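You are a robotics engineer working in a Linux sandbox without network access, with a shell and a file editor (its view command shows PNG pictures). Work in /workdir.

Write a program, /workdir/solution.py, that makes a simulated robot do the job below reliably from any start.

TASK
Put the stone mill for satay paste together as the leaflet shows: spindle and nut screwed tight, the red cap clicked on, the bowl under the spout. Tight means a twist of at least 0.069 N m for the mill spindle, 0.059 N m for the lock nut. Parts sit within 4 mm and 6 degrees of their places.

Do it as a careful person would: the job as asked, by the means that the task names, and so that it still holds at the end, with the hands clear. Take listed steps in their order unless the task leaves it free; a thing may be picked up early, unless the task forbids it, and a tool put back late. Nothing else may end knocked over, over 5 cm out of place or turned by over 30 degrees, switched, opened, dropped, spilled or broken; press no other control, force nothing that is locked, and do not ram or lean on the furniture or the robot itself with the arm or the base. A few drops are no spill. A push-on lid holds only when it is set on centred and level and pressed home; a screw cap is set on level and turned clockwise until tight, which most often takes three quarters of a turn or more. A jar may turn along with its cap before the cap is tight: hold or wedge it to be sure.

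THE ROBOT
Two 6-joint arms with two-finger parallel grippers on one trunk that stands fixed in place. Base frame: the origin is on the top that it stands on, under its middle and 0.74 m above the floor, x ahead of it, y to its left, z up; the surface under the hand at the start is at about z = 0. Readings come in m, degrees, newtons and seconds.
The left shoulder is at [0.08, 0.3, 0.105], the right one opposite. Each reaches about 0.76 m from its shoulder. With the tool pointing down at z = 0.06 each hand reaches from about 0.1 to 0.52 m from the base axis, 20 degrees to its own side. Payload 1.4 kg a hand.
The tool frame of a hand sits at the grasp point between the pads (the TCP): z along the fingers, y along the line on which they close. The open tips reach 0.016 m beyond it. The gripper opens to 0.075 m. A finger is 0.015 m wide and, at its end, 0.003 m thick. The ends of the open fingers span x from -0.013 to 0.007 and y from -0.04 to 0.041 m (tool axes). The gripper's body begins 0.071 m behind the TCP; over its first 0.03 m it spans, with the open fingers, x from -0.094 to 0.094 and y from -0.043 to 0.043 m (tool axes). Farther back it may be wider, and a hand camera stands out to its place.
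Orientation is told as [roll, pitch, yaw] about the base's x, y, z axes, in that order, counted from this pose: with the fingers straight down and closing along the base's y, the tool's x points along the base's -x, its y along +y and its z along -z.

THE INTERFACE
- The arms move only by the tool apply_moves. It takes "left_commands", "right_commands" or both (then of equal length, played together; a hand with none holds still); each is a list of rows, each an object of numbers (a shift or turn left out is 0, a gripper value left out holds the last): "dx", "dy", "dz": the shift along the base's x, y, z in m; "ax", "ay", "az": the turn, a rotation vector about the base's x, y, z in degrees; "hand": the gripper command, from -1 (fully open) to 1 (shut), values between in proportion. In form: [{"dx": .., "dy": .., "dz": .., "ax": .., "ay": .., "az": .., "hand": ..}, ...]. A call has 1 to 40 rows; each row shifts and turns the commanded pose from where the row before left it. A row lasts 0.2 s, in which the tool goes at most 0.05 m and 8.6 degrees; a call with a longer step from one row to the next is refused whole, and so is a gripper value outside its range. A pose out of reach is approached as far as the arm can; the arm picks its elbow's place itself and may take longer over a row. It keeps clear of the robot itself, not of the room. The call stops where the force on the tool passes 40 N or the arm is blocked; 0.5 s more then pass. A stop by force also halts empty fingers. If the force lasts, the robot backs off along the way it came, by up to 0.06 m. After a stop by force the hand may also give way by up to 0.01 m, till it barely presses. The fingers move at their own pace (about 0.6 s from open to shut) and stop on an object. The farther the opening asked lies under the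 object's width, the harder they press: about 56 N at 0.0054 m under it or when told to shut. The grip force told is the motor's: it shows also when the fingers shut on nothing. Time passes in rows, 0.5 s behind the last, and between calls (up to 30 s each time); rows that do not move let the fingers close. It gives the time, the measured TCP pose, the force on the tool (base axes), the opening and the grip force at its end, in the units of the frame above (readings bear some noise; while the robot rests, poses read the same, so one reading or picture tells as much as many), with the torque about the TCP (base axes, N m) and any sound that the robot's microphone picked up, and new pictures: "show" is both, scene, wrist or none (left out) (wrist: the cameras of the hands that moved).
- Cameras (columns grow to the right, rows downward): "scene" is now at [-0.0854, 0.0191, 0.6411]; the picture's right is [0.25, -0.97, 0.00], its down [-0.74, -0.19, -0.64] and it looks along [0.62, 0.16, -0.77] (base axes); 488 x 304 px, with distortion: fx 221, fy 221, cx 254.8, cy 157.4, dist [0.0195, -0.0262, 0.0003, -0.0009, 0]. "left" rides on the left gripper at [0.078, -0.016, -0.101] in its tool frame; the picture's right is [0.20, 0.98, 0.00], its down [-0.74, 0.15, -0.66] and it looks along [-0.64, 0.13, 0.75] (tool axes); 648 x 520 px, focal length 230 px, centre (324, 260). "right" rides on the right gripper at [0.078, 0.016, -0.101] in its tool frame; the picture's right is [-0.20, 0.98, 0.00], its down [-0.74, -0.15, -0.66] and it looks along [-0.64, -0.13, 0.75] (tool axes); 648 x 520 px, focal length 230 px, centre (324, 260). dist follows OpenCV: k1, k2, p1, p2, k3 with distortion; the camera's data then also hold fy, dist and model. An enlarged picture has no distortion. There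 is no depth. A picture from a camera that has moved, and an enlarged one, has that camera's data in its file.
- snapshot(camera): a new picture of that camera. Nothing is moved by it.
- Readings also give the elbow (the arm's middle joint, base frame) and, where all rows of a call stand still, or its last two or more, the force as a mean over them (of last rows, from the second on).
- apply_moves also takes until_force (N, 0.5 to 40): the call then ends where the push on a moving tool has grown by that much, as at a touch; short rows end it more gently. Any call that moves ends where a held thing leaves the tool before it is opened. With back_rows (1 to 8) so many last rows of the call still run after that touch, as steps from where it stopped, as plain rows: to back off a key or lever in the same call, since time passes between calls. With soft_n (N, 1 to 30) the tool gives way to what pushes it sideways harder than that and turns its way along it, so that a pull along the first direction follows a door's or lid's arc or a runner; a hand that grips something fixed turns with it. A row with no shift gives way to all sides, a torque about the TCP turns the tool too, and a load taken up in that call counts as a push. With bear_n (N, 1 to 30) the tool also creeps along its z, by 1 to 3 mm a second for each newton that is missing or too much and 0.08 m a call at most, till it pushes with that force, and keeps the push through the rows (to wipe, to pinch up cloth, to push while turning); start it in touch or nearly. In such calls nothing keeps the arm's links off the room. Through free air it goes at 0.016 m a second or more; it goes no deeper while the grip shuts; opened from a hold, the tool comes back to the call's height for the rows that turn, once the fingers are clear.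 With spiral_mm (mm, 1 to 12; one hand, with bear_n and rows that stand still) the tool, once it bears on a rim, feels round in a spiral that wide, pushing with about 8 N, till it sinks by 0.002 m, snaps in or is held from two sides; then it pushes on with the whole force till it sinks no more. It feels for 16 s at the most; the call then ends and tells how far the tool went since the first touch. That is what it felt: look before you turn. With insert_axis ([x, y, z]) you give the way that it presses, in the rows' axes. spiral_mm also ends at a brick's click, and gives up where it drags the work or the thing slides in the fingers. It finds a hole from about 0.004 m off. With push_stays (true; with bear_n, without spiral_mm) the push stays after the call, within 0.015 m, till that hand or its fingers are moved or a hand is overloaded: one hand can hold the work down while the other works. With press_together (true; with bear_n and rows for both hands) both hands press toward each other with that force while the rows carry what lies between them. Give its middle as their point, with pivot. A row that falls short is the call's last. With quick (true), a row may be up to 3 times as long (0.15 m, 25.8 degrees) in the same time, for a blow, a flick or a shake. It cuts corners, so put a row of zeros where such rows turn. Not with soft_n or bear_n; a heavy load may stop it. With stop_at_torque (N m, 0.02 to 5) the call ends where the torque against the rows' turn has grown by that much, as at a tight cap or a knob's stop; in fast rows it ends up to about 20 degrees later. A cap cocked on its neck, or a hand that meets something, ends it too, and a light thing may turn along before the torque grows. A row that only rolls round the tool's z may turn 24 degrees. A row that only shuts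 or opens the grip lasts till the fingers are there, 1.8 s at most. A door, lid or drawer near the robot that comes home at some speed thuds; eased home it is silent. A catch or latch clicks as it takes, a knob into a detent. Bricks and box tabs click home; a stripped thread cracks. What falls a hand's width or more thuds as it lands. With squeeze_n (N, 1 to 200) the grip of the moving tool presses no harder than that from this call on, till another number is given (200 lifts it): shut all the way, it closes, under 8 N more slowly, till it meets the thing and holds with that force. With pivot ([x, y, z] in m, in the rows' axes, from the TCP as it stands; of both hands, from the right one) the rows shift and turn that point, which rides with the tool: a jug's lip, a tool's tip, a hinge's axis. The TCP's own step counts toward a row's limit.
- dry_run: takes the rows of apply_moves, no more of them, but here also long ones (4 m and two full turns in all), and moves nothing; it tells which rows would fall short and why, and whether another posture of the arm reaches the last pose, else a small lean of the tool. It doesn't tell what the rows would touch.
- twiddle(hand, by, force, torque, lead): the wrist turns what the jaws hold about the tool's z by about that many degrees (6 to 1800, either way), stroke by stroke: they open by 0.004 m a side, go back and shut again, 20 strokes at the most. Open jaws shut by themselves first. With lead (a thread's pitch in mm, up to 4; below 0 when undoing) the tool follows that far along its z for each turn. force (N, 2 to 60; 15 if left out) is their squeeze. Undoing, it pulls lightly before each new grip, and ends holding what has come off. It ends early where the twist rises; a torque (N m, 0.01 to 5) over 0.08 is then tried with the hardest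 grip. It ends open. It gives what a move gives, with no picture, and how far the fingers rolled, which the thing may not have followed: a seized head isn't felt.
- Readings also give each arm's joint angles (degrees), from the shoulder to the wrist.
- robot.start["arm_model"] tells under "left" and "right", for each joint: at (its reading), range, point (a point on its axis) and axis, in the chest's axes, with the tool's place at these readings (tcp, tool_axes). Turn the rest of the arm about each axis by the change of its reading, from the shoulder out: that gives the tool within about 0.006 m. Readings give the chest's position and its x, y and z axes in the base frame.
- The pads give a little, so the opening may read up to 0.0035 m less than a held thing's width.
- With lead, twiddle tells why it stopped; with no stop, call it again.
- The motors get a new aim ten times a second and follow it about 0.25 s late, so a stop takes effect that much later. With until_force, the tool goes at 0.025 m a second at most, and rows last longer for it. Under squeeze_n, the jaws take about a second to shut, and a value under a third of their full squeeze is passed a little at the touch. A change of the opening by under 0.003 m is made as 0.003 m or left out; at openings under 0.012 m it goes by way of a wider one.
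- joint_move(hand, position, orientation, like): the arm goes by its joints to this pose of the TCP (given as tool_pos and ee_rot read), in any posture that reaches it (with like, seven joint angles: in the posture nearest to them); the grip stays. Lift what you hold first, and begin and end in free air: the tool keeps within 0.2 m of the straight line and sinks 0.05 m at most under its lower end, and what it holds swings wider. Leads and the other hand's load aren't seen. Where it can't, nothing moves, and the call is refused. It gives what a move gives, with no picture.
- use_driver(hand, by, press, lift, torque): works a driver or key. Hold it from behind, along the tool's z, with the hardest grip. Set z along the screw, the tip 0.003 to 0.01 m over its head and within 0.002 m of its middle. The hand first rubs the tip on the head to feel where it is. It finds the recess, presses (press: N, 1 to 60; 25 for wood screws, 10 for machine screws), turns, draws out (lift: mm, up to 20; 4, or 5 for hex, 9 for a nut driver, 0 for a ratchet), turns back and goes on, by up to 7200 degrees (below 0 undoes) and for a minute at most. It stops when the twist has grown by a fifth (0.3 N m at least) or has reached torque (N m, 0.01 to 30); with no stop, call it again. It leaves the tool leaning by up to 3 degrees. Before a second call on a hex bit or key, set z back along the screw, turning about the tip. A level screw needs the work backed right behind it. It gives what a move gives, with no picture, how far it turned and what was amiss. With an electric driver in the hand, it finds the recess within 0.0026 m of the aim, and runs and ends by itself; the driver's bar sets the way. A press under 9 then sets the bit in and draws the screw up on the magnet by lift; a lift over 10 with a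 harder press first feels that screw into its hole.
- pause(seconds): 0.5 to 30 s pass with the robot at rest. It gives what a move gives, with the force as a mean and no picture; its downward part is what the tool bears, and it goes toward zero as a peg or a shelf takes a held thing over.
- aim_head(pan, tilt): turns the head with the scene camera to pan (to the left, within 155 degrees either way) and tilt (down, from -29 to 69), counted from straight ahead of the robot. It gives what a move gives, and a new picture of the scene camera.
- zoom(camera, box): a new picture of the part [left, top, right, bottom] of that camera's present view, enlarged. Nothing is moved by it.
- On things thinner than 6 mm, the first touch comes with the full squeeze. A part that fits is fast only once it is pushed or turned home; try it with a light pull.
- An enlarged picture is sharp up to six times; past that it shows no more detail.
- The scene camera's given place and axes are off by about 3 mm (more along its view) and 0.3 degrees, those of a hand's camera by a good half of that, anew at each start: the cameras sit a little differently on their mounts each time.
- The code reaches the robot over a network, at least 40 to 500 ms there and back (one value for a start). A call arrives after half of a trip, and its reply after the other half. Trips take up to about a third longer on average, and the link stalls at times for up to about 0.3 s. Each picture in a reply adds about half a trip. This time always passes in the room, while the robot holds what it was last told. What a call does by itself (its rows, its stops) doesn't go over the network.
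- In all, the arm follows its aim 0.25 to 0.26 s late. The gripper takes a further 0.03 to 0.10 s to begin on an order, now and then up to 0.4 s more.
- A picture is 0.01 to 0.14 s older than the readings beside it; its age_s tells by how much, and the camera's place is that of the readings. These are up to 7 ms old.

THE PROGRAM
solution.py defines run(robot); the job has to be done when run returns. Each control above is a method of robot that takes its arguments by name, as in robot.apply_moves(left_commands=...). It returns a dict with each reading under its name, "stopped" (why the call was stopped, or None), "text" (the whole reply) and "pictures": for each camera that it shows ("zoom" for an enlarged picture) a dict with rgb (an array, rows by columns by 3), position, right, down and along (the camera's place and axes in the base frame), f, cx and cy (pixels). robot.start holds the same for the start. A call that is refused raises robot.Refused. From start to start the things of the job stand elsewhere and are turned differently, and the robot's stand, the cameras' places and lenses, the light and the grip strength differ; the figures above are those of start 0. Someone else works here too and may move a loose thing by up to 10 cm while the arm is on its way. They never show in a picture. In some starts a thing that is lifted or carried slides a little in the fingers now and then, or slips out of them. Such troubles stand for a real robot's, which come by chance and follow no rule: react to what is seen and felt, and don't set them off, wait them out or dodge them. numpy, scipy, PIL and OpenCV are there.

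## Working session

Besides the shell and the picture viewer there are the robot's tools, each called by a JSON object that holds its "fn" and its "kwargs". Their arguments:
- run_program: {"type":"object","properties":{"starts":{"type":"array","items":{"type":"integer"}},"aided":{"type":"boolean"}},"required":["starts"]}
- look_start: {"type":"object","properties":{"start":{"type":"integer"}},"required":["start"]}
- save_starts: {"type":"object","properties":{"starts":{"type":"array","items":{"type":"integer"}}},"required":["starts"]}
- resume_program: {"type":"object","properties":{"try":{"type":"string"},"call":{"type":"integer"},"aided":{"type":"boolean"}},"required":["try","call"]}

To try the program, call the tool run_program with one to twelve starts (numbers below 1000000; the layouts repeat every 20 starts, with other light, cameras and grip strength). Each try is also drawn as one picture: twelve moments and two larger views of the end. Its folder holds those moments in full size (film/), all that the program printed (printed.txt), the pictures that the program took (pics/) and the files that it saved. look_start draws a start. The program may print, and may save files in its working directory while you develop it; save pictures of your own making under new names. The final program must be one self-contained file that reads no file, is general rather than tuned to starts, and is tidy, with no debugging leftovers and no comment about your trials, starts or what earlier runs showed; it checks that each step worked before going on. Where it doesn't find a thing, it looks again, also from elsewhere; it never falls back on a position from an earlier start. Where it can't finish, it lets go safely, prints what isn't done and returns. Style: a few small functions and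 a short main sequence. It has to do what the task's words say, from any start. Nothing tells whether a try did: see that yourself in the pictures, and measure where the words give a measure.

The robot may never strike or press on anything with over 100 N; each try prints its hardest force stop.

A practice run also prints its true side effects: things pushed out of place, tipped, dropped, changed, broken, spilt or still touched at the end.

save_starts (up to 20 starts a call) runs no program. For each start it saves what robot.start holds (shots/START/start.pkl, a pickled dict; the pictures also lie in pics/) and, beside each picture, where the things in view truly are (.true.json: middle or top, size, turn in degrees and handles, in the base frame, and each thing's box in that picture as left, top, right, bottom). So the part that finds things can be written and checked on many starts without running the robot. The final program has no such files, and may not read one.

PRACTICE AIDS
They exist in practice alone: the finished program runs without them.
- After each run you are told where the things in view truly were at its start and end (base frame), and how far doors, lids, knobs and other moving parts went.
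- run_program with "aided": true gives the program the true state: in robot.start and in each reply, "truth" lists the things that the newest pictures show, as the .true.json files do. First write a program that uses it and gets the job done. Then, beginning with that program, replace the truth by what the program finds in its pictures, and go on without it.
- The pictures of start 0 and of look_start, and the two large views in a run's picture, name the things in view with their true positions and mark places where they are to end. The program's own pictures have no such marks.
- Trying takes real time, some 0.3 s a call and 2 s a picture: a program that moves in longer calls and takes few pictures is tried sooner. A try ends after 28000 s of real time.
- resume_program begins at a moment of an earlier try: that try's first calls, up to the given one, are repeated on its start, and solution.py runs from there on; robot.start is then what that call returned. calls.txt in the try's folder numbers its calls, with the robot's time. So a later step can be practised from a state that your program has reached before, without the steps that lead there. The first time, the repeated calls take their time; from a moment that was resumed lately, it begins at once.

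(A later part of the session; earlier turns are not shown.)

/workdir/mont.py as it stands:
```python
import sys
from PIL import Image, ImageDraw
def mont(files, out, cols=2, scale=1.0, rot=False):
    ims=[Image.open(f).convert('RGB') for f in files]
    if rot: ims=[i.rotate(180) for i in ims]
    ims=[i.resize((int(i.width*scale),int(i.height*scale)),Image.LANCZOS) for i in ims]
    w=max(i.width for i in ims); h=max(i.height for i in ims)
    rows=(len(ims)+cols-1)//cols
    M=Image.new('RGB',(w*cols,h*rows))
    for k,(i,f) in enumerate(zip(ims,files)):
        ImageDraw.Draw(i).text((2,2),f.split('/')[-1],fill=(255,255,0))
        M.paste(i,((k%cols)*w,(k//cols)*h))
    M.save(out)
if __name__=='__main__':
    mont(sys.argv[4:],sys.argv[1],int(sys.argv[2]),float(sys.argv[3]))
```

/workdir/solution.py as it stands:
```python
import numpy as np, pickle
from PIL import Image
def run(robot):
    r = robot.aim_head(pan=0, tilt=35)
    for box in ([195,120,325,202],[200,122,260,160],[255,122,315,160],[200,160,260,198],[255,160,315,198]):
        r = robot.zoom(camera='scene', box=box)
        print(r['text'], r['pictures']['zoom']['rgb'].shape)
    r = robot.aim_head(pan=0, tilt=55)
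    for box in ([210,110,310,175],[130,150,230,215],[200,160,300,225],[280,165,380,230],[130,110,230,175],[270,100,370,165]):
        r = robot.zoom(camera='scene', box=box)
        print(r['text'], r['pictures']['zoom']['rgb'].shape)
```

View /tmp/a.png

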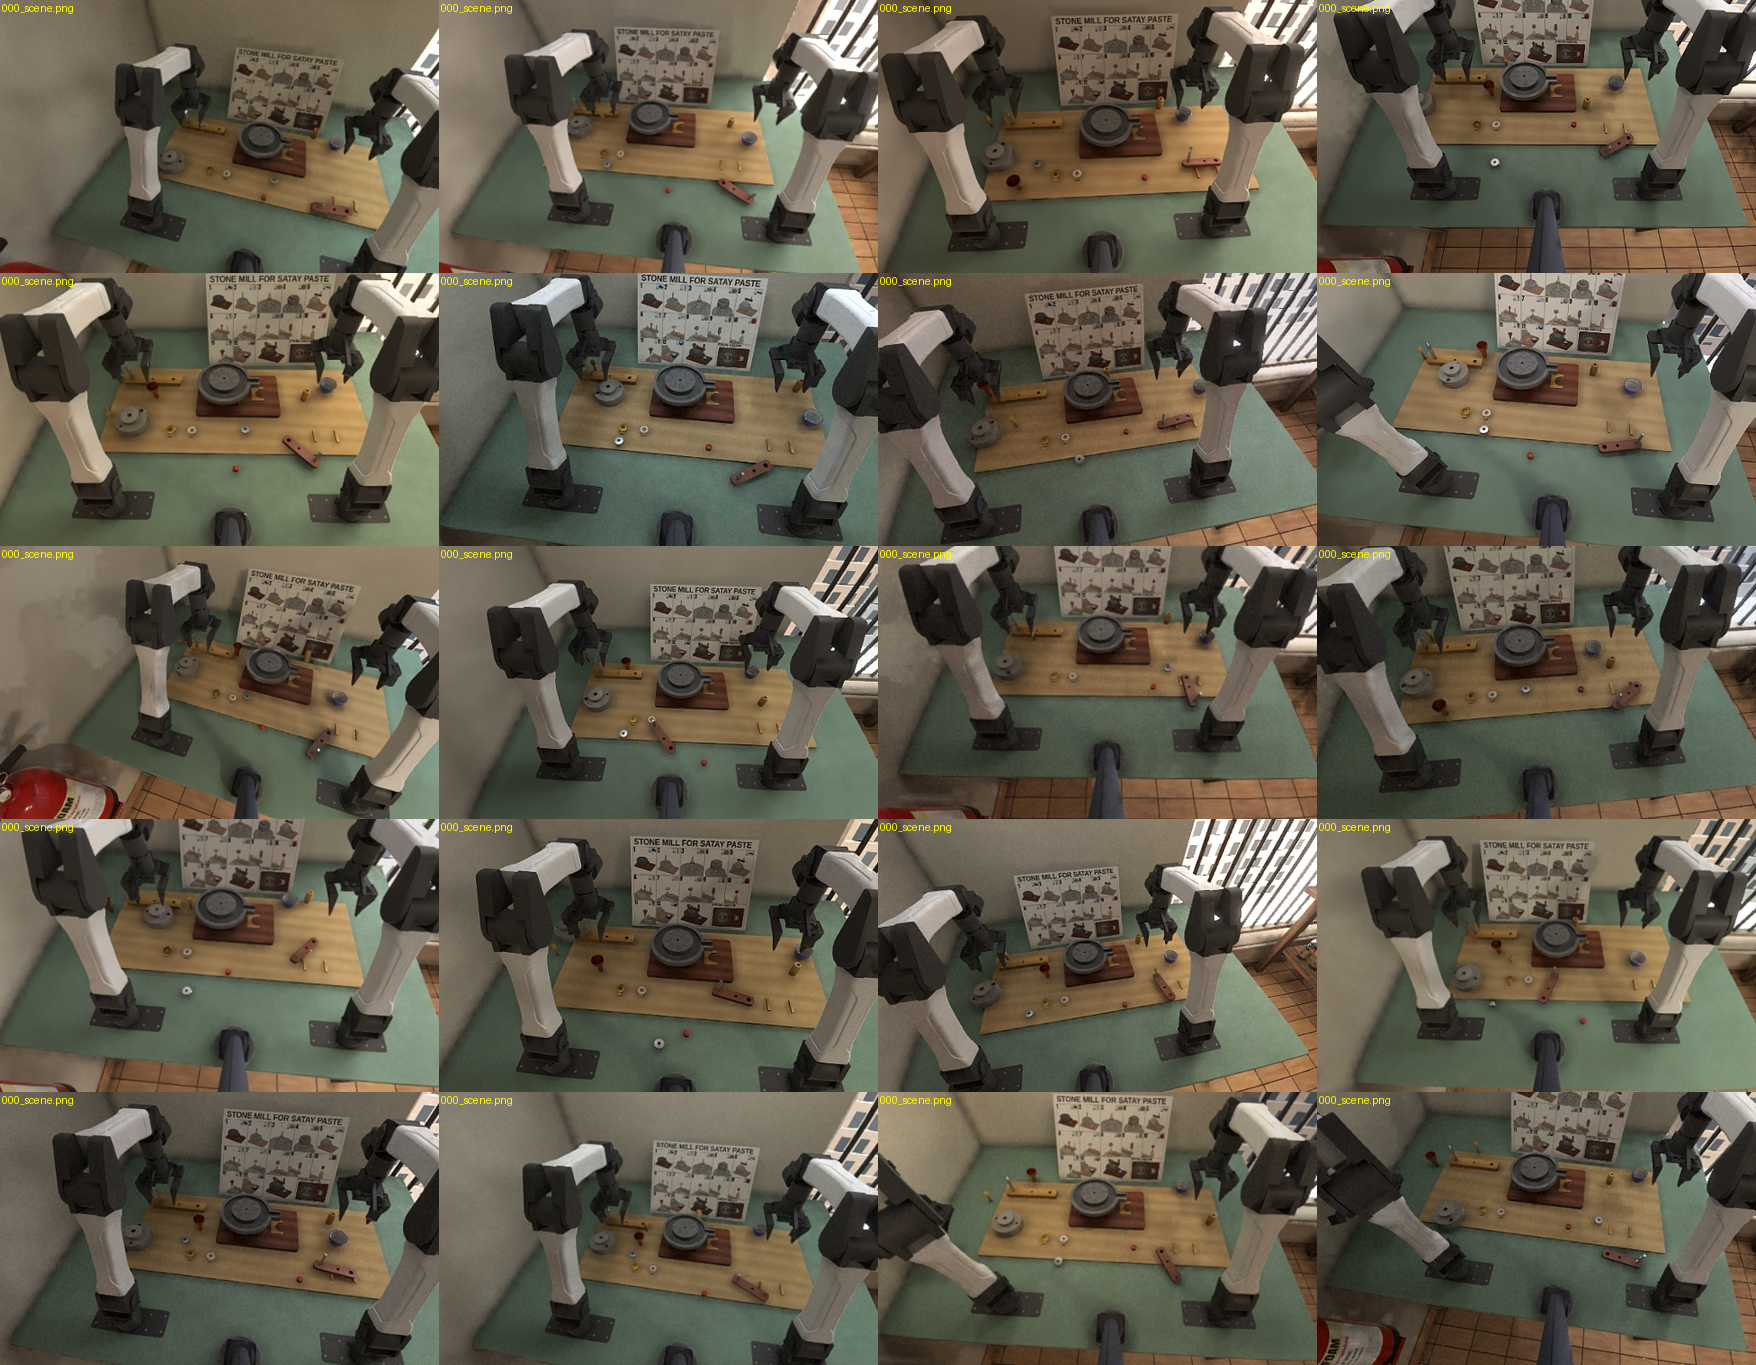

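```bash
cd /workdir; mkdir -p dev; cat > dev/kin.py <<'EOF'
import numpy as np
from scipy.spatial.transform import Rotation as Rot
DOWN=np.diag([-1.,1,-1])
def rv(v): return Rot.from_rotvec(v).as_matrix()
def pose(R,p):
    T=np.eye(4);T[:3,:3]=R;T[:3,3]=p;return T
def tool(r,h): return pose(Rot.from_euler('xyz',r[h+'_ee_rot'],degrees=True).as_matrix()@DOWN,r[h+'_tool_pos'])
def aim(az,pitch): return Rot.from_euler('xyz',[0,-pitch,az],degrees=True).as_matrix()@DOWN
def fk(m,q,chest=(0,0,0.1049)):
    T=pose(np.eye(3),chest); ax=[];pt=[]
    for a,p,d in zip(m['axis'],m['point'],np.radians(np.array(q)-m['at'])):
        a=np.array(a);p=np.array(p)
        ax.append(T[:3,:3]@a);pt.append(T[:3,:3]@p+T[:3,3])
        R=rv(a*d);T=T@pose(R,p-R@p)
    return T@pose(Rot.from_matrix(np.array(m['tool_axes']).T).as_matrix(),m['tcp']),np.array(ax),np.array(pt)
def rows(A,B,step=0.03,turn=6,n=None):
    d=B[:3,3]-A[:3,3]; w=np.degrees(Rot.from_matrix(B[:3,:3]@A[:3,:3].T).as_rotvec())
    n=n or max(1,int(np.ceil(max(np.linalg.norm(d)/step,np.linalg.norm(w)/turn))))
    return [dict(zip(('dx','dy','dz','ax','ay','az'),map(float,np.r_[d,w]/n))) for _ in range(n)]
EOF
cat dev/kin.py > solution.py; cat >> solution.py <<'EOF'
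import time,pickle
def run(robot):
    np.set_printoptions(precision=4,suppress=True,linewidth=200)
    h='left'; r=robot.start; m=r['arm_model'][h]
    cmd=tool(r,h); log=[]
    def go(B,show=None,**k):
        nonlocal cmd,r
        t=time.time()
        kw={h+'_commands':rows(cmd,B,**k)}
        if show: kw['show']=show
        r=robot.apply_moves(**kw); cmd=B
        T=tool(r,h); F=fk(m,r[h+'_joint angles'])[0]
        print('%.1fs'%(time.time()-t),r['clock'],'err',1000*(T[:3,3]-B[:3,3]),np.degrees(Rot.from_matrix(T[:3,:3]@B[:3,:3].T).as_rotvec()).round(1),'fk',(1000*(F[:3,3]-T[:3,3])).round(1),r[h+'_contact_force'],r[h+'_moment'],r[h+'_joint angles'],r['stopped'])
        log.append({k:v for k,v in r.items() if k!='pictures'})
    go(pose(aim(0,20),[.38,.3,.19]))
    print(r['text'])
    go(pose(aim(-40,30),[.40,.05,.17]),show='both')
    print(r['text'])
    go(cmd);go(cmd,n=5)
    for ax in range(3):
        for s in (1,1,1,1,1,1,-1,-1,-1,-1,-1,-1):
            B=cmd.copy();B[ax,3]+=s*.001; go(B)
    for az,p,pos in [(-40,10,[.37,.07,.14]),(-90,30,[.41,.03,.15]),(10,30,[.41,.03,.15]),(-40,50,[.41,.03,.17]),(-40,80,[.41,.03,.19])]:
        go(pose(aim(az,p),pos),show='both')
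        robot.zoom(camera='scene',box=[200,60,340,150])
    print(robot.dry_run(left_commands=[{'dz':.1},{'ay':80},{'dx':.3}]))
    pickle.dump(log,open('log.pkl','wb'))
EOF
```

```text
(no output)
```

{"fn": "run_program", "kwargs": {"starts": [0]}}

```text
start 0: the program ran to its end; ended at 72 s after 51 calls; force stops 0; side effects: none; picture: runs/004_start0/film.png
truly, at the start (base frame, m): brass bearing ring middle [0.274, 0.185, 0.019], turned -90.0 degrees; upper millstone middle [0.271, 0.331, 0.034], turned 87.0 degrees; crank arm middle [0.223, -0.235, 0.046], turned 95.0 degrees; drive peg middle [0.524, 0.083, 0.036], turned -42.0 degrees; white washer middle [0.274, 0.12, 0.018], turned -90.0 degrees; crank grip middle [0.54, -0.188, 0.033], turned 148.0 degrees; small blue bowl middle [0.506, -0.267, 0.025], turned 49.0 degrees; mill spindle middle [0.474, 0.345, 0.055], turned -90.0 degrees; lock nut middle [0.289, -0.047, 0.016], turned -33.0 degrees; grip cap middle [0.219, -0.023, 0.016], turned -5.0 degrees; stone mill base middle [0.414, -0.02, 0.054], turned -90.0 degrees; stone mill board middle [0.374, -0.015, 0.014], turned -90.0 degrees; stone mill leaflet middle [0.669, -0.015, 0.133], turned -90.0 degrees
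truly, at the end (base frame, m): brass bearing ring middle [0.274, 0.185, 0.019], turned -90.0 degrees; upper millstone middle [0.271, 0.331, 0.034], turned 87.0 degrees; crank arm middle [0.223, -0.235, 0.046], turned 95.0 degrees; white washer middle [0.274, 0.12, 0.018], turned -90.0 degrees; crank grip middle [0.54, -0.188, 0.033], turned 148.0 degrees; feed hopper middle [0.54, 0.411, 0.03], turned -73.0 degrees; small blue bowl middle [0.506, -0.267, 0.025], turned 49.0 degrees; mill spindle middle [0.474, 0.345, 0.055], turned -90.0 degrees; lock nut middle [0.289, -0.047, 0.016], turned -33.0 degrees; grip cap middle [0.219, -0.023, 0.016], turned -5.0 degrees; stone mill base middle [0.414, -0.02, 0.054], turned -90.0 degrees; stone mill board middle [0.374, -0.015, 0.014], turned -90.0 degrees; stone mill leaflet middle [0.669, -0.015, 0.133], turned -90.0 degrees
] [-0.1 -0.2 -0.2] fk [ 0.  -0.   0.1] [-0.4, 0.8, -1.3] [0.07, -0.01, -0.02] [35.9, 15.6, 0.0, 77.6, 56.6, 87.9, -3.8] None
1.6s 43.2 err [-0.4  0.   0.7] [-0.1 -0.2 -0.2] fk [-0.1  0.3 -0.2] [-2.2, 1.9, -3.2] [0.0, -0.05, -0.03] [35.9, 15.6, 0.0, 77.6, 56.7, 87.9, -3.8] None
1.3s 44.4 err [-0.1  0.5  0.8] [-0.1 -0.2 -0.2] fk [0.2 0.3 0.2] [-1.4, 0.8, -0.5] [0.02, -0.02, 0.02] [35.8, 15.6, 0.0, 77.3, 56.9, 87.9, -3.8] None
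1.4s 45.6 err [-0.1  0.5  1.8] [-0.1 -0.2 -0.2] fk [0.2 0.3 0.2] [-0.8, 1.0, -2.0] [0.0, -0.01, -0.05] [35.8, 15.6, 0.0, 77.3, 56.9, 87.9, -3.8] None
1.2s 46.8 err [-0.2  0.4  2. ] [-0.1 -0.2 -0.2] fk [-0.4 -0.1 -0. ] [-1.2, 1.1, -0.6] [0.02, -0.02, -0.03] [35.9, 15.6, 0.0, 77.5, 56.8, 87.9, -3.8] None
1.4s 48.0 err [-0.1  0.5  2.5] [-0.1 -0.2 -0.2] fk [-0.1 -0.4  0.2] [0.6, -1.0, 0.0] [-0.02, 0.01, 0.0] [35.9, 15.6, 0.0, 77.6, 56.6, 87.9, -3.8] None
0.8s 49.1 err [-0.8  0.4  1.7] [ 0.1 -0.1 -0.2] fk [-0.1  0.2 -0.2] [0.2, -0.5, 0.8] [0.01, 0.05, -0.03] [35.9, 15.6, 0.0, 78.0, 56.5, 87.9, -3.8] None
1.4s 50.4 err [-0.6  0.7  1.2] [ 0.1  0.  -0.3] fk [-0.2 -0.2  0.4] [0.1, -0.1, 1.1] [0.02, 0.07, 0.03] [35.9, 15.6, 0.0, 78.2, 56.3, 87.9, -3.8] None
1.5s 51.6 err [-0.7  0.9  0.9] [ 0.2  0.1 -0.3] fk [-0.5 -0.1 -0.3] [1.1, -0.8, 0.2] [0.0, 0.0, 0.01] [35.9, 15.6, 0.0, 78.6, 56.1, 87.9, -3.8] None
3.1s 53.5 err [ 0.2 -0.3  1.8] [-0.5 -0.2 -0.3] fk [-0.1  0.1 -0.4] [-4.0, 3.8, -2.5] [-0.06, 0.03, -0.07] [36.6, 26.5, 0.0, 67.1, 76.0, 89.1, -3.5] None
6.0s 57.5 err [-0.7  0.6  1.5] [-0.2 -0.3  0.4] fk [0.3 0.1 0.4] [-6.6, 1.9, -2.0] [0.05, -0.05, 0.07] [32.7, 28.0, 0.0, 64.3, 69.8, 65.2, -53.1] None
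5.2s 63.1 err [-0.1  1.7  0.9] [-0.4 -0.2 -0.4] fk [-0.2  0.1 -0.3] [-2.0, 3.1, -1.9] [-0.03, -0.01, -0.07] [42.0, 26.3, 0.0, 67.3, 66.4, 112.9, 47.6] None
3.7s 67.0 err [ 0.  -1.3 -1.8] [-0.   0.2  0. ] fk [-0.1  0.3 -0.2] [-3.3, 0.3, -2.0] [-0.01, -0.05, 0.05] [37.1, 3.3, 0.0, 103.2, 23.6, 87.8, -1.7] None
3.1s 70.2 err [-0.3 -0.2 -1.3] [ 0.2 -0.2  0.1] fk [ 0.1 -0.   0. ] [1.9, -2.0, 1.7] [0.09, 0.03, -0.04] [36.5, -9.1, 0.0, 134.2, -25.1, 86.6, -0.9] None
{'stopped': None, 'text': 'left hand would fall short: row 2, 3 (row 2: joint 4 at its end (1 is at the shoulder); short by 0.003 m and 17.0 degrees; no clear posture reaches the last pose from here)', 'left hand would fall short': 'row 2, 3 (row 2: joint 4 at its end (1 is at the shoulder); short by 0.003 m and 17.0 degrees; no clear posture reaches the last pose from here)', 'pictures': {}}
```

```bash
cd /workdir; ls runs/004*; ls runs/004*/pics; cat runs/004*/printed.txt | cut -c1-220 | head -120
```

```text
calls.txt
film
film.png
log.pkl
pics
printed.txt
solution.py
000_left.json
000_left.png
000_right.json
000_right.png
000_scene.json
000_scene.png
002_left.json
002_left.png
002_scene.json
002_scene.png
048_left.json
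048_left.png
048_scene.json
048_scene.png
049_zoom.json
049_zoom.png
050_left.json
050_left.png
050_scene.json
050_scene.png
051_zoom.json
051_zoom.png
052_left.json
052_left.png
052_scene.json
052_scene.png
053_zoom.json
053_zoom.png
054_left.json
054_left.png
054_scene.json
054_scene.png
055_zoom.json
055_zoom.png
056_left.json
056_left.png
056_scene.json
056_scene.png
057_zoom.json
057_zoom.png
1.3s 1.6 err [-1.1 -0.3 -1.7] [0.  0.3 0. ] fk [-0.3  0.3  0.1] [2.5, -1.2, 2.4] [0.0, 0.03, 0.06] [0.0, 3.1, 0.0, 86.7, 70.5, 90.0, 0.0] None
clock: 1.6
left_tool_pos: [0.3789, 0.2997, 0.1883]
left_ee_rot: [0.0, -19.7, 0.0]
left_contact_force: [2.5, -1.2, 2.4]
left_moment: [0.0, 0.03, 0.06]
left_opening: 0.0751
left_gripper_force: 0.1
left_joint angles: [0.0, 3.1, 0.0, 86.7, 70.5, 90.0, 0.0]
left_elbow: [0.094, 0.3001, 0.369]
right_tool_pos: [0.3976, -0.2963, 0.1175]
right_ee_rot: [0.2, 2.0, 0.1]
right_contact_force: [-0.5, -0.5, -0.6]
right_moment: [-0.01, 0.02, -0.02]
right_opening: 0.0751
right_gripper_force: 0.1
right_joint angles: [0.4, 26.6, 0.0, 73.7, 81.7, 89.8, 0.3]
right_elbow: [0.1979, -0.2991, 0.3408]
left joints allow a turn about the tool's z of: [120.0, -120.0]
chest position: [-0.0001, 0.0, 0.1049]
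chest axes: [[1.0, 0.0, 0.0], [0.0, 1.0, 0.0], [0.0, 0.0, 1.0]]
head pan, tilt: [14.4, 50.0]
2.5s 4.5 err [-2.6  2.1  1.4] [0.1 0.  0.2] fk [ 0.   0.4 -0.8] [-5.9, 3.9, -4.0] [-0.02, -0.02, 0.08] [35.9, 15.0, 0.0, 79.4, 55.8, 88.2, -3.4] None
clock: 4.5
left_tool_pos: [0.3974, 0.0521, 0.1714]
left_ee_rot: [0.1, -29.9, -39.8]
left_contact_force: [-5.9, 3.9, -4.0]
left_moment: [-0.02, -0.02, 0.08]
left_opening: 0.0751
left_gripper_force: 0.1
left_joint angles: [35.9, 15.0, 0.0, 79.4, 55.8, 88.2, -3.4]
left_elbow: [0.1309, 0.248, 0.36]
right_tool_pos: [0.3976, -0.2967, 0.1175]
right_ee_rot: [0.2, 2.0, 0.1]
right_contact_force: [1.4, 0.7, 1.0]
right_moment: [-0.02, -0.03, 0.0]
right_opening: 0.0751
right_gripper_force: 0.1
right_joint angles: [0.4, 26.6, 0.0, 73.7, 81.7, 89.8, 0.3]
right_elbow: [0.1979, -0.2991, 0.3408]
left joints allow a turn about the tool's z of: [120.0, -120.0]
chest position: [-0.0001, 0.0, 0.1049]
chest axes: [[1.0, 0.0, 0.0], [0.0, 1.0, 0.0], [0.0, 0.0, 1.0]]
head pan, tilt: [14.4, 50.0]
1.1s 6.1 err [-2.2  2.   1.9] [ 0.1 -0.1  0.2] fk [ 0.2  0.1 -0.1] [-0.8, 1.0, -1.1] [0.0, 0.01, 0.04] [35.9, 15.0, 0.0, 79.2, 55.8, 88.2, -3.4] None
2.1s 8.2 err [-2.2  1.9  1.9] [ 0.1 -0.1  0.1] fk [ 0.2  0.2 -0.1] [-1.4, 0.6, -1.8] [-0.03, 0.03, 0.03] [35.9, 15.0, 0.0, 79.2, 55.8, 88.2, -3.4] None
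1.2s 9.4 err [-1.3  2.3  1.3] [ 0.1 -0.1  0.3] fk [ 0.2 -0.  -0.6] [-1.4, 0.4, -0.2] [0.03, 0.02, 0.05] [35.7, 15.4, 0.0, 78.9, 55.8, 88.1, -3.5] None
1.2s 10.6 err [-1.7  1.4  1.3] [ 0.1 -0.1  0.2] fk [-0.2 -0.1 -0.1] [-1.6, 1.6, -1.7] [0.0, -0.04, 0.02] [35.8, 15.5, 0.0, 78.7, 55.8, 88.1, -3.6] None
1.5s 11.8 err [-0.8  0.7  1.5] [ 0.1 -0.1  0.2] fk [ 0.1  0.  -0.1] [-2.2, 1.3, -1.8] [-0.07, -0.01, 0.03] [35.7, 16.0, 0.0, 78.0, 56.0, 88.1, -3.7] None
1.1s 12.9 err [-1.6 -0.6  1.5] [ 0.1 -0.2  0. ] fk [-0.2  0.5 -0.2] [1.8, -1.2, 1.8] [0.05, 0.02, -0.02] [35.8, 16.1, 0.0, 77.9, 56.0, 88.1, -3.7] None
1.2s 14.2 err [-2.2 -1.1  0.2] [ 0.1 -0.1 -0.1] fk [0.1 0.2 0.1] [-4.5, 4.5, -5.2] [-0.02, -0.07, -0.07] [35.8, 16.4, 0.0, 77.7, 56.0, 88.0, -3.8] None
1.2s 15.4 err [-2.2  0.1  0.6] [ 0.1 -0.1  0. ] fk [ 0.   0.3 -0.3] [-1.7, 2.0, -1.3] [-0.01, 0.0, 0.01] [35.6, 16.4, 0.0, 77.7, 56.0, 88.0, -3.9] None
1.3s 16.6 err [-1.   0.4  0.6] [ 0.1 -0.1  0. ] fk [-0.2 -0.  -0.3] [-0.5, 0.7, -1.3] [-0.04, -0.03, 0.03] [35.6, 16.4, 0.0, 77.7, 56.0, 88.0, -3.9] None
1.6s 17.8 err [0.1 0.5 0.5] [ 0.1 -0.1  0. ] fk [-0.   0.2 -0.2] [-2.4, 1.3, 0.4] [0.07, 0.07, 0.08] [35.5, 16.4, 0.0, 77.7, 56.0, 87.9, -3.9] None
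1.2s 19.1 err [ 0.3 -0.3  0.6] [ 0.1 -0.1 -0.1] fk [-0.3  0.3 -0.1] [0.5, -0.6, 1.1] [0.01, -0.01, 0.01] [35.7, 16.3, 0.0, 77.8, 56.0, 88.0, -3.9] None
1.2s 20.3 err [1.3 0.  0.7] [ 0.1 -0.1  0. ] fk [-0.3  0.  -0.2] [4.6, -2.4, 1.7] [0.0, -0.06, 0.03] [35.7, 16.3, 0.0, 77.8, 56.0, 88.0, -3.9] None
1.2s 21.4 err [ 1.9 -0.7  0.4] [ 0.2 -0.  -0.1] fk [-0.4  0.1  0.1] [1.1, -0.6, 1.0] [0.02, -0.02, 0.01] [35.8, 16.3, 0.0, 77.8, 56.0, 88.0, -3.8] None
1.1s 22.6 err [ 0.7  0.1 -1.9] [ 0.5  0.3 -0.1] fk [ 0.1  0.5 -0.4] [-2.4, 1.1, -1.7] [-0.04, 0.04, 0.0] [35.8, 16.2, 0.0, 78.4, 56.0, 88.0, -3.8] None
1.5s 23.8 err [ 1.   0.6 -1.4] [ 0.4  0.2 -0. ] fk [-0.1 -0.  -0.1] [5.1, -4.4, 1.8] [-0.02, -0.02, 0.07] [35.7, 16.0, 0.0, 78.5, 56.0, 88.0, -3.9] None
1.4s 25.0 err [ 0.9 -0.5 -1.9] [ 0.5  0.3 -0. ] fk [-0.2  0.2 -0.8] [1.4, -0.5, 0.6] [0.02, 0.03, 0.02] [35.7, 16.1, 0.0, 78.6, 56.0, 88.0, -3.9] None
1.5s 26.2 err [ 0.   0.2 -2.4] [ 0.5  0.4 -0.1] fk [-0.1 -0.4 -0.4] [1.4, -1.8, 1.5] [0.05, 0.01, 0.03] [35.6, 15.8, 0.0, 79.0, 55.9, 87.9, -3.9] None
1.3s 27.4 err [-0.4 -0.7 -1.5] [ 0.5  0.3 -0. ] fk [ 0.2 -0.4  0.1] [1.4, -2.0, 1.1] [0.0, 0.0, 0.02] [35.6, 15.6, 0.0, 79.0, 55.9, 87.9, -3.9] None
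1.2s 28.6 err [ 0.2 -0.7 -1. ] [0.3 0.3 0. ] fk [ 0.1  0.1 -0.3] [5.0, -3.9, 3.2] [0.07, 0.05, 0.04] [35.4, 15.5, 0.0, 79.1, 55.9, 87.9, -4.0] None
1.9s 29.9 err [ 0.3 -1.2 -1.3] [0.4 0.3 0. ] fk [-0.4 -0.4 -0.5] [1.3, -0.2, 1.4] [0.01, -0.02, 0.01] [35.4, 15.5, 0.0, 79.2, 55.9, 87.8, -4.1] None
1.6s 31.2 err [ 0.1 -0.4 -1.3] [ 0.5  0.3 -0. ] fk [-0.1  0.  -0.5] [1.2, -0.8, 0.0] [0.03, 0.0, 0.05] [35.4, 15.5, 0.0, 79.2, 55.9, 87.9, -4.0] None
1.4s 32.3 err [-0.7 -0.3 -1.8] [ 0.5  0.3 -0.1] fk [-0.1 -0.3 -0.2] [0.0, -1.5, 0.5] [0.01, 0.0, -0.02] [35.6, 15.4, 0.0, 79.4, 55.7, 87.9, -4.0] None
1.1s 33.5 err [-0.7  0.6 -1.7] [ 0.5  0.3 -0.1] fk [-0.1 -0.2 -0.3] [-1.5, -0.1, -0.6] [0.02, -0.05, 0.03] [35.6, 15.4, 0.0, 79.4, 55.7, 87.9, -4.0] None
1.5s 34.8 err [-0.2  0.6 -0.3] [ 0.3  0.  -0.2] fk [0.2 0.2 0. ] [-2.2, 1.5, -0.8] [0.02, 0.01, 0.01] [35.6, 15.4, 0.0, 79.1, 55.7, 87.9, -4.0] None
1.7s 36.0 err [0.3 1.  1.3] [ 0.1 -0.1 -0.2] fk [ 0.1 -0.4 -0.1] [-0.9, 2.0, -1.1] [0.0, -0.01, -0.02] [35.7, 15.5, 0.0, 78.7, 55.8, 87.9, -4.0] None
1.1s 37.1 err [-0.3  0.8  1.2] [ 0.1 -0.1 -0.2] fk [ 0.2  0.2 -0. ] [-0.6, 0.8, -0.7] [-0.04, -0.01, 0.02] [35.8, 15.5, 0.0, 78.7, 55.8, 87.9, -3.9] None
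0.9s 38.4 err [-0.2  0.7  1. ] [ 0.  -0.1 -0.2] fk [0.  0.4 0. ] [-1.1, 1.4, -0.9] [-0.02, 0.02, -0.01] [35.8, 15.5, 0.0, 78.5, 56.0, 87.9, -3.9] None
1.2s 39.6 err [-0.3  0.9  1.2] [ 0.1 -0.2 -0.2] fk [ 0.3  0.  -0.1] [-0.5, 0.3, -0.7] [0.02, -0.01, -0.01] [35.8, 15.5, 0.0, 78.3, 56.1, 87.9, -3.9] None
1.1s 40.8 err [0.1 0.5 1.2] [ 0.  -0.3 -0.2] fk [0.1 0.3 0. ] [-2.0, 0.5, -1.1] [-0.03, 0.01, -0.04] [35.8, 15.6, 0.0, 77.9, 56.4, 87.9, -3.9] None
1.6s 42.0 err [-0.2  0.1  1.6] [-0.1 -0.2 -0.2] fk [ 0.  -0.   0.1] [-0.4, 0.8, -1.3] [0.07, -0.01, -0.02] [35.9, 15.6, 0.0, 77.6, 56.6, 87.9, -3.8] None
1.6s 43.2 err [-0.4  0.   0.7] [-0.1 -0.2 -0.2] fk [-0.1  0.3 -0.2] [-2.2, 1.9, -3.2] [0.0, -0.05, -0.03] [35.9, 15.6, 0.0, 77.6, 56.7, 87.9, -3.8] None
1.3s 44.4 err [-0.1  0.5  0.8] [-0.1 -0.2 -0.2] fk [0.2 0.3 0.2] [-1.4, 0.8, -0.5] [0.02, -0.02, 0.02] [35.8, 15.6, 0.0, 77.3, 56.9, 87.9, -3.8] None
1.4s 45.6 err [-0.1  0.5  1.8] [-0.1 -0.2 -0.2] fk [0.2 0.3 0.2] [-0.8, 1.0, -2.0] [0.0, -0.01, -0.05] [35.8, 15.6, 0.0, 77.3, 56.9, 87.9, -3.8] None
1.2s 46.8 err [-0.2  0.4  2. ] [-0.1 -0.2 -0.2] fk [-0.4 -0.1 -0. ] [-1.2, 1.1, -0.6] [0.02, -0.02, -0.03] [35.9, 15.6, 0.0, 77.5, 56.8, 87.9, -3.8] None
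1.4s 48.0 err [-0.1  0.5  2.5] [-0.1 -0.2 -0.2] fk [-0.1 -0.4  0.2] [0.6, -1.0, 0.0] [-0.02, 0.01, 0.0] [35.9, 15.6, 0.0, 77.6, 56.6, 87.9, -3.8] None
0.8s 49.1 err [-0.8  0.4  1.7] [ 0.1 -0.1 -0.2] fk [-0.1  0.2 -0.2] [0.2, -0.5, 0.8] [0.01, 0.05, -0.03] [35.9, 15.6, 0.0, 78.0, 56.5, 87.9, -3.8] None
1.4s 50.4 err [-0.6  0.7  1.2] [ 0.1  0.  -0.3] fk [-0.2 -0.2  0.4] [0.1, -0.1, 1.1] [0.02, 0.07, 0.03] [35.9, 15.6, 0.0, 78.2, 56.3, 87.9, -3.8] None
1.5s 51.6 err [-0.7  0.9  0.9] [ 0.2  0.1 -0.3] fk [-0.5 -0.1 -0.3] [1.1, -0.8, 0.2] [0.0, 0.0, 0.01] [35.9, 15.6, 0.0, 78.6, 56.1, 87.9, -3.8] None
3.1s 53.5 err [ 0.2 -0.3  1.8] [-0.5 -0.2 -0.3] fk [-0.1  0.1 -0.4] [-4.0, 3.8, -2.5] [-0.06, 0.03, -0.07] [36.6, 26.5, 0.0, 67.1, 76.0, 89.1, -3.5] None
6.0s 57.5 err [-0.7  0.6  1.5] [-0.2 -0.3  0.4] fk [0.3 0.1 0.4] [-6.6, 1.9, -2.0] [0.05, -0.05, 0.07] [32.7, 28.0, 0.0, 64.3, 69.8, 65.2, -53.1] None
5.2s 63.1 err [-0.1  1.7  0.9] [-0.4 -0.2 -0.4] fk [-0.2  0.1 -0.3] [-2.0, 3.1, -1.9] [-0.03, -0.01, -0.07] [42.0, 26.3, 0.0, 67.3, 66.4, 112.9, 47.6] None
3.7s 67.0 err [ 0.  -1.3 -1.8] [-0.   0.2  0. ] fk [-0.1  0.3 -0.2] [-3.3, 0.3, -2.0] [-0.01, -0.05, 0.05] [37.1, 3.3, 0.0, 103.2, 23.6, 87.8, -1.7] None
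3.1s 70.2 err [-0.3 -0.2 -1.3] [ 0.2 -0.2  0.1] fk [ 0.1 -0.   0. ] [1.9, -2.0, 1.7] [0.09, 0.03, -0.04] [36.5, -9.1, 0.0, 134.2, -25.1, 86.6, -0.9] None
{'stopped': None, 'text': 'left hand would fall short: row 2, 3 (row 2: joint 4 at its end (1 is at the shoulder); short by 0.003 m and 17.0 degrees; no clear posture reaches the last pose from here)', 'left hand would f
```

```bash
cd /workdir; P=runs/004_start0/pics; python3 - <<'EOF'
from mont import mont
P='runs/004_start0/pics/'
mont([P+f'{i:03d}_left.png' for i in (2,48,50,52,54,56)],'/tmp/a.png',3,0.85,rot=True)
mont([P+f'{i:03d}_zoom.png' for i in (49,51,53,55,57)]+[P+'056_scene.png'],'/tmp/b.png',3,1.1)
EOF
```

```text
(no output)
```

View /tmp/a.png

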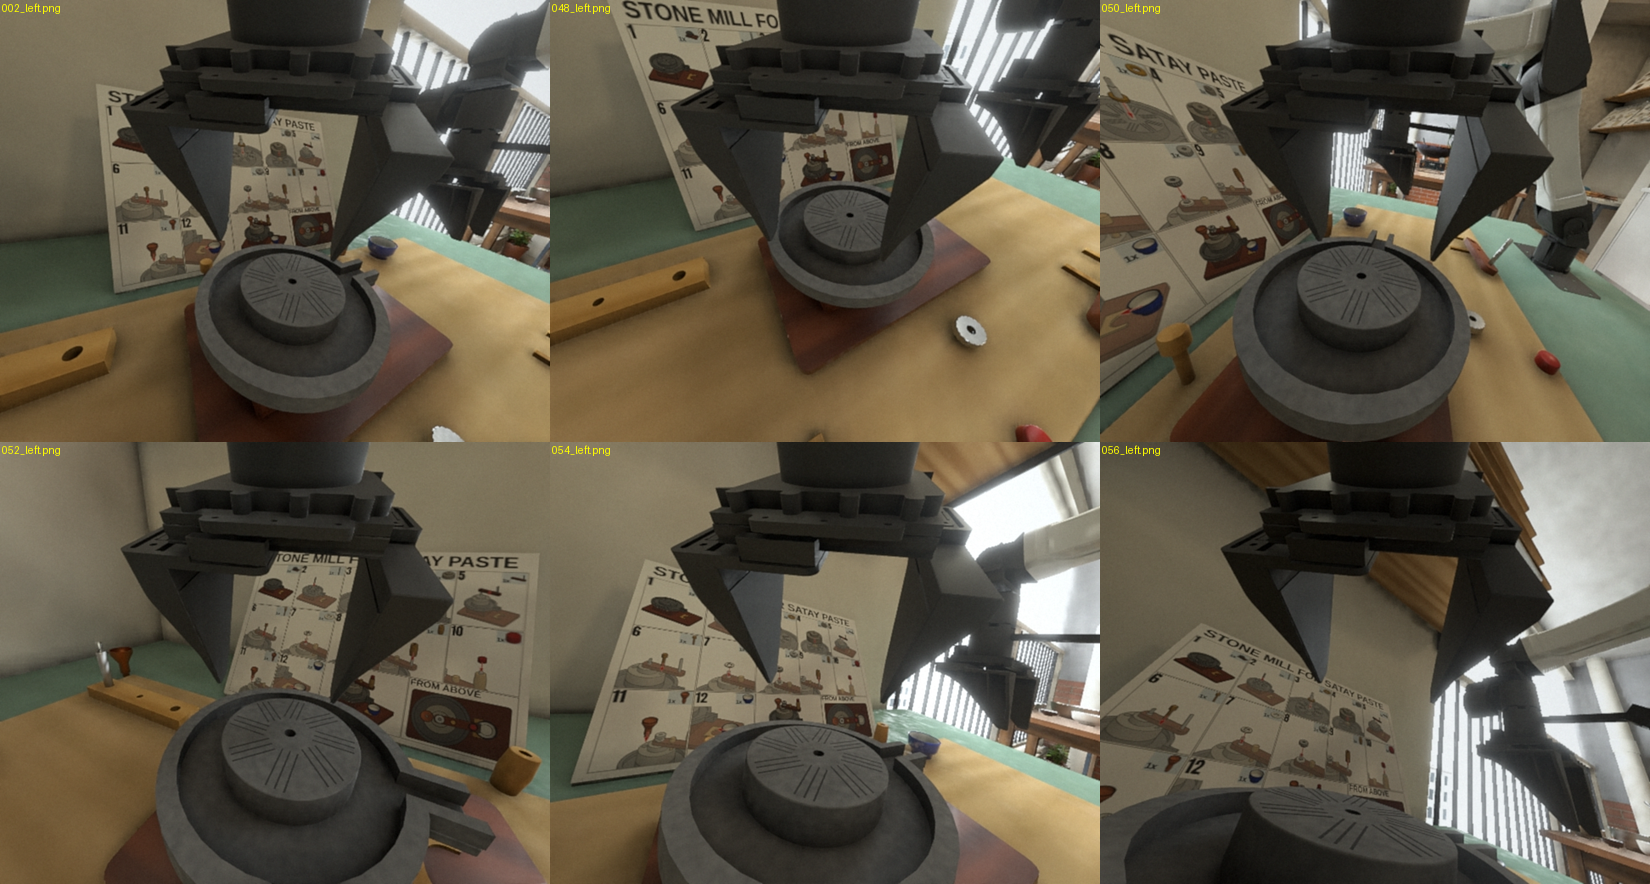

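View /tmp/b.png

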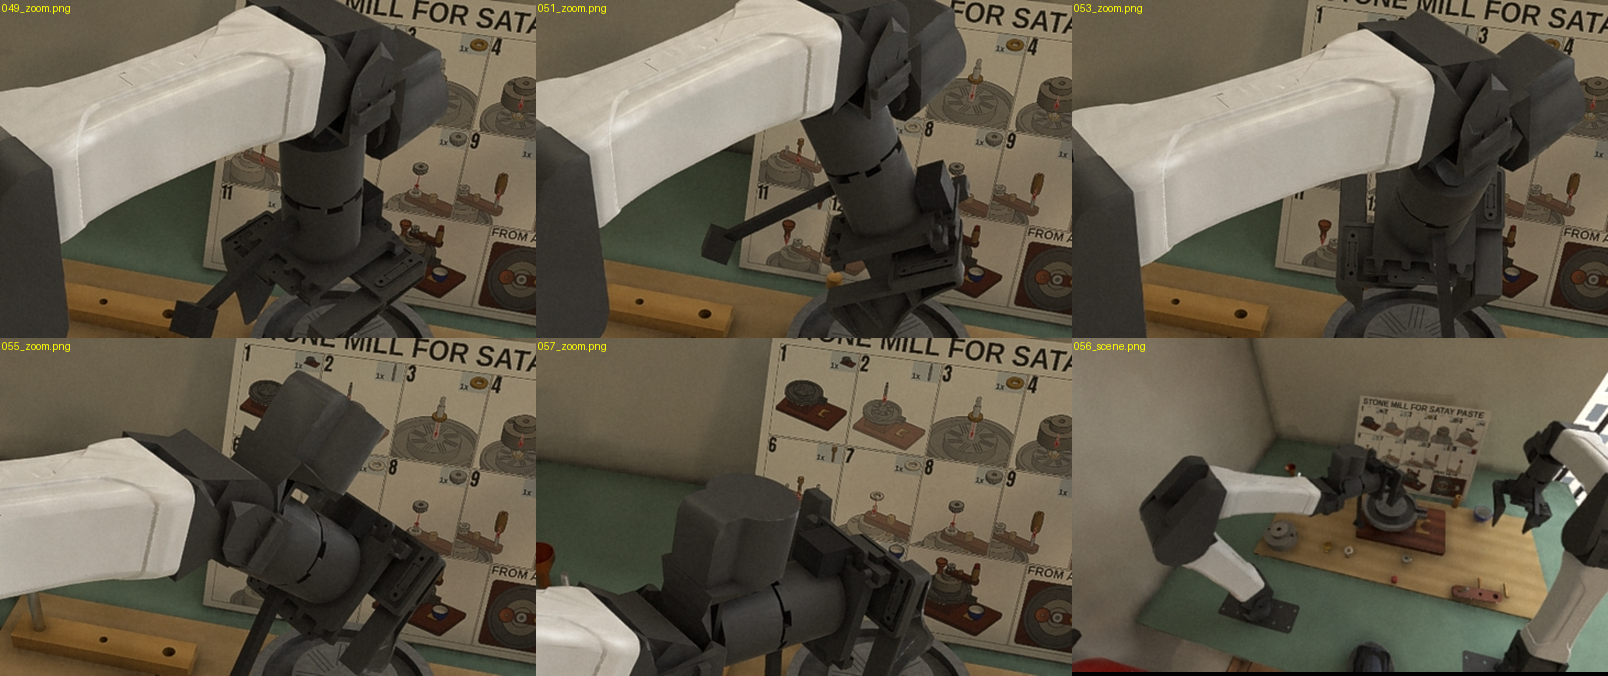

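```bash
cd /workdir; cat > dev/a1.py <<'EOF'
import pickle,numpy as np,cv2
from PIL import Image
tiles=[]
for s in range(20):
    d=pickle.load(open(f'shots/{s}/start.pkl','rb'))
    p=d['pictures']['scene']
    print(s,d['left_tool_pos'],d['left_ee_rot'],d['right_tool_pos'],d['right_ee_rot'],np.round(p['position'],3),p['f'],p['rgb'].shape,d['pictures']['left']['f'],d['pictures']['left']['rgb'].shape, d['chest position'])
    if s in (0,6,7,9,2,19):
        X,Y=np.meshgrid(np.linspace(.9,-.3,300),np.linspace(1,-1,500),indexing='ij')
        P=np.stack([X,Y,0*X],-1)-p['position']
        c=P@np.array([p['right'],p['down'],p['along']]).T
        u=(c[...,0]/c[...,2]*p['f']+p['cx']).astype('f4');v=(c[...,1]/c[...,2]*p['f']+p['cy']).astype('f4')
        im=cv2.remap(p['rgb'],u,v,1)
        for y in np.arange(-.9,1,.1): cv2.line(im,(int((1-y)*250),0),(int((1-y)*250),300),(255,255,0) if abs(round(y*10))%5==0 else (90,90,90),1)
        for x in (0,.5): cv2.line(im,(0,int((.9-x)*250)),(500,int((.9-x)*250)),(255,255,0),1)
        tiles.append(im)
print({k:v for k,v in d['pictures']['left'].items() if k!='rgb'})
Image.fromarray(np.vstack([np.hstack(tiles[:3]),np.hstack(tiles[3:])])).save('/tmp/a.png')
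EOF
python3 dev/a1.py
```

```text
0 [0.3985, 0.2966, 0.1093] [-0.2, 1.2, 0.0] [0.3975, -0.2966, 0.1176] [0.2, 2.0, 0.1] [-0.085  0.019  0.641] 221.0 (304, 488, 3) 230.2 (520, 648, 3) [-0.0001, 0.0, 0.1049]
1 [0.3965, 0.2966, 0.1103] [-0.2, 1.6, 0.0] [0.3981, -0.2967, 0.1178] [0.2, 1.9, 0.2] [-0.088  0.006  0.635] 216.1 (304, 488, 3) 230.2 (520, 648, 3) [0.0001, 0.0001, 0.1051]
2 [0.398, 0.297, 0.1074] [-0.2, 1.3, 0.1] [0.3976, -0.2967, 0.1181] [0.2, 2.1, -0.1] [-0.088 -0.004  0.634] 251.4 (304, 488, 3) 230.2 (520, 648, 3) [0.0001, 0.0001, 0.1049]
3 [0.3973, 0.2971, 0.1096] [-0.2, 1.4, 0.1] [0.397, -0.2965, 0.1183] [0.2, 2.3, 0.1] [-0.097  0.001  0.625] 234.4 (304, 488, 3) 230.2 (520, 648, 3) [-0.0002, 0.0, 0.1048]
4 [0.3958, 0.2967, 0.1098] [-0.3, 1.6, 0.0] [0.3981, -0.297, 0.118] [0.2, 2.0, 0.0] [-0.089  0.001  0.634] 262.1 (304, 488, 3) 230.2 (520, 648, 3) [-0.0, 0.0001, 0.1051]
5 [0.3974, 0.2966, 0.1008] [-0.2, 1.2, -0.1] [0.3977, -0.2966, 0.1181] [0.2, 2.1, -0.1] [-0.089  0.007  0.634] 262.5 (304, 488, 3) 230.2 (520, 648, 3) [-0.0002, 0.0, 0.1049]
6 [0.3966, 0.2965, 0.11] [-0.3, 1.5, -0.1] [0.3972, -0.2964, 0.1181] [0.3, 2.2, 0.1] [-0.088 -0.012  0.635] 242.1 (304, 488, 3) 230.2 (520, 648, 3) [0.0, -0.0, 0.105]
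7 [0.1619, 0.5405, 0.1106] [0.9, 0.5, 0.0] [0.3968, -0.2969, 0.1188] [0.2, 2.1, -0.1] [-0.091  0.006  0.631] 263.6 (304, 488, 3) 230.2 (520, 648, 3) [0.0001, 0.0, 0.1051]
8 [0.3979, 0.2966, 0.1095] [-0.3, 1.2, 0.0] [0.3978, -0.2967, 0.1181] [0.1, 1.9, -0.3] [-0.092  0.022  0.634] 216.6 (304, 488, 3) 230.2 (520, 648, 3) [-0.0, 0.0002, 0.1048]
9 [0.397, 0.2973, 0.1093] [-0.1, 1.5, 0.1] [0.3976, -0.2967, 0.1176] [0.2, 2.2, -0.1] [-0.087  0.003  0.636] 216.8 (304, 488, 3) 230.2 (520, 648, 3) [-0.0001, -0.0, 0.1049]
10 [0.3967, 0.2965, 0.1103] [-0.3, 1.5, 0.1] [0.3976, -0.2964, 0.1187] [0.2, 2.0, -0.1] [-0.095  0.     0.627] 228.7 (304, 488, 3) 230.2 (520, 648, 3) [-0.0003, -0.0001, 0.1049]
11 [0.3972, 0.2972, 0.11] [-0.1, 1.3, 0.0] [0.3971, -0.2965, 0.1183] [0.3, 2.1, 0.4] [-0.092 -0.006  0.63 ] 257.3 (304, 488, 3) 230.2 (520, 648, 3) [-0.0, -0.0, 0.105]
12 [0.3948, 0.2962, 0.1104] [-0.3, 2.0, 0.1] [0.3974, -0.2968, 0.1165] [0.2, 2.1, -0.1] [-0.094  0.006  0.629] 249.7 (304, 488, 3) 230.2 (520, 648, 3) [-0.0, -0.0, 0.1051]
13 [0.3967, 0.2969, 0.1097] [-0.1, 1.4, 0.1] [0.3969, -0.2966, 0.1184] [0.3, 2.2, 0.0] [-0.086  0.007  0.638] 268.3 (304, 488, 3) 230.2 (520, 648, 3) [-0.0001, 0.0, 0.1051]
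14 [0.3942, 0.2964, 0.1137] [-0.3, 2.1, 0.0] [0.3953, -0.2971, 0.1211] [0.2, 2.5, -0.1] [-0.084 -0.014  0.641] 215.8 (304, 488, 3) 230.2 (520, 648, 3) [0.0001, 0.0, 0.105]
15 [0.3978, 0.2962, 0.1098] [-0.3, 1.3, 0.0] [0.3968, -0.2962, 0.1185] [0.4, 2.3, 0.1] [-0.09   0.001  0.632] 219.8 (304, 488, 3) 230.2 (520, 648, 3) [-0.0001, 0.0001, 0.1049]
16 [0.3972, 0.2963, 0.1161] [-0.3, 1.4, 0.0] [0.3964, -0.2969, 0.1243] [0.3, 2.1, 0.0] [-0.087  0.01   0.637] 250.8 (304, 488, 3) 230.2 (520, 648, 3) [0.0, -0.0001, 0.1049]
17 [0.397, 0.2964, 0.1099] [-0.3, 1.5, 0.0] [0.3971, -0.2971, 0.118] [0.4, 2.3, 0.9] [-0.083  0.012  0.642] 223.1 (304, 488, 3) 230.2 (520, 648, 3) [0.0, 0.0, 0.1049]
18 [0.1894, 0.5289, 0.1015] [0.7, 0.2, 0.1] [0.398, -0.2966, 0.1194] [0.2, 1.5, -0.1] [-0.091  0.004  0.632] 237.5 (304, 488, 3) 230.2 (520, 648, 3) [-0.0002, -0.0001, 0.1049]
19 [0.1581, 0.5405, 0.1094] [0.6, 0.6, 0.0] [0.3974, -0.2969, 0.118] [0.2, 2.1, -0.1] [-0.097  0.009  0.625] 234.4 (304, 488, 3) 230.2 (520, 648, 3) [-0.0001, 0.0003, 0.1049]
{'position': array([0.0814, 0.5241, 0.2104]), 'right': array([-0.2013,  0.9794,  0.0121]), 'down': array([0.7454, 0.1452, 0.6506]), 'along': array([ 0.6355,  0.14  , -0.7593]), 'f': 230.2, 'cx': 324.0, 'cy': 260.0, 'age_s': 0.014}
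```

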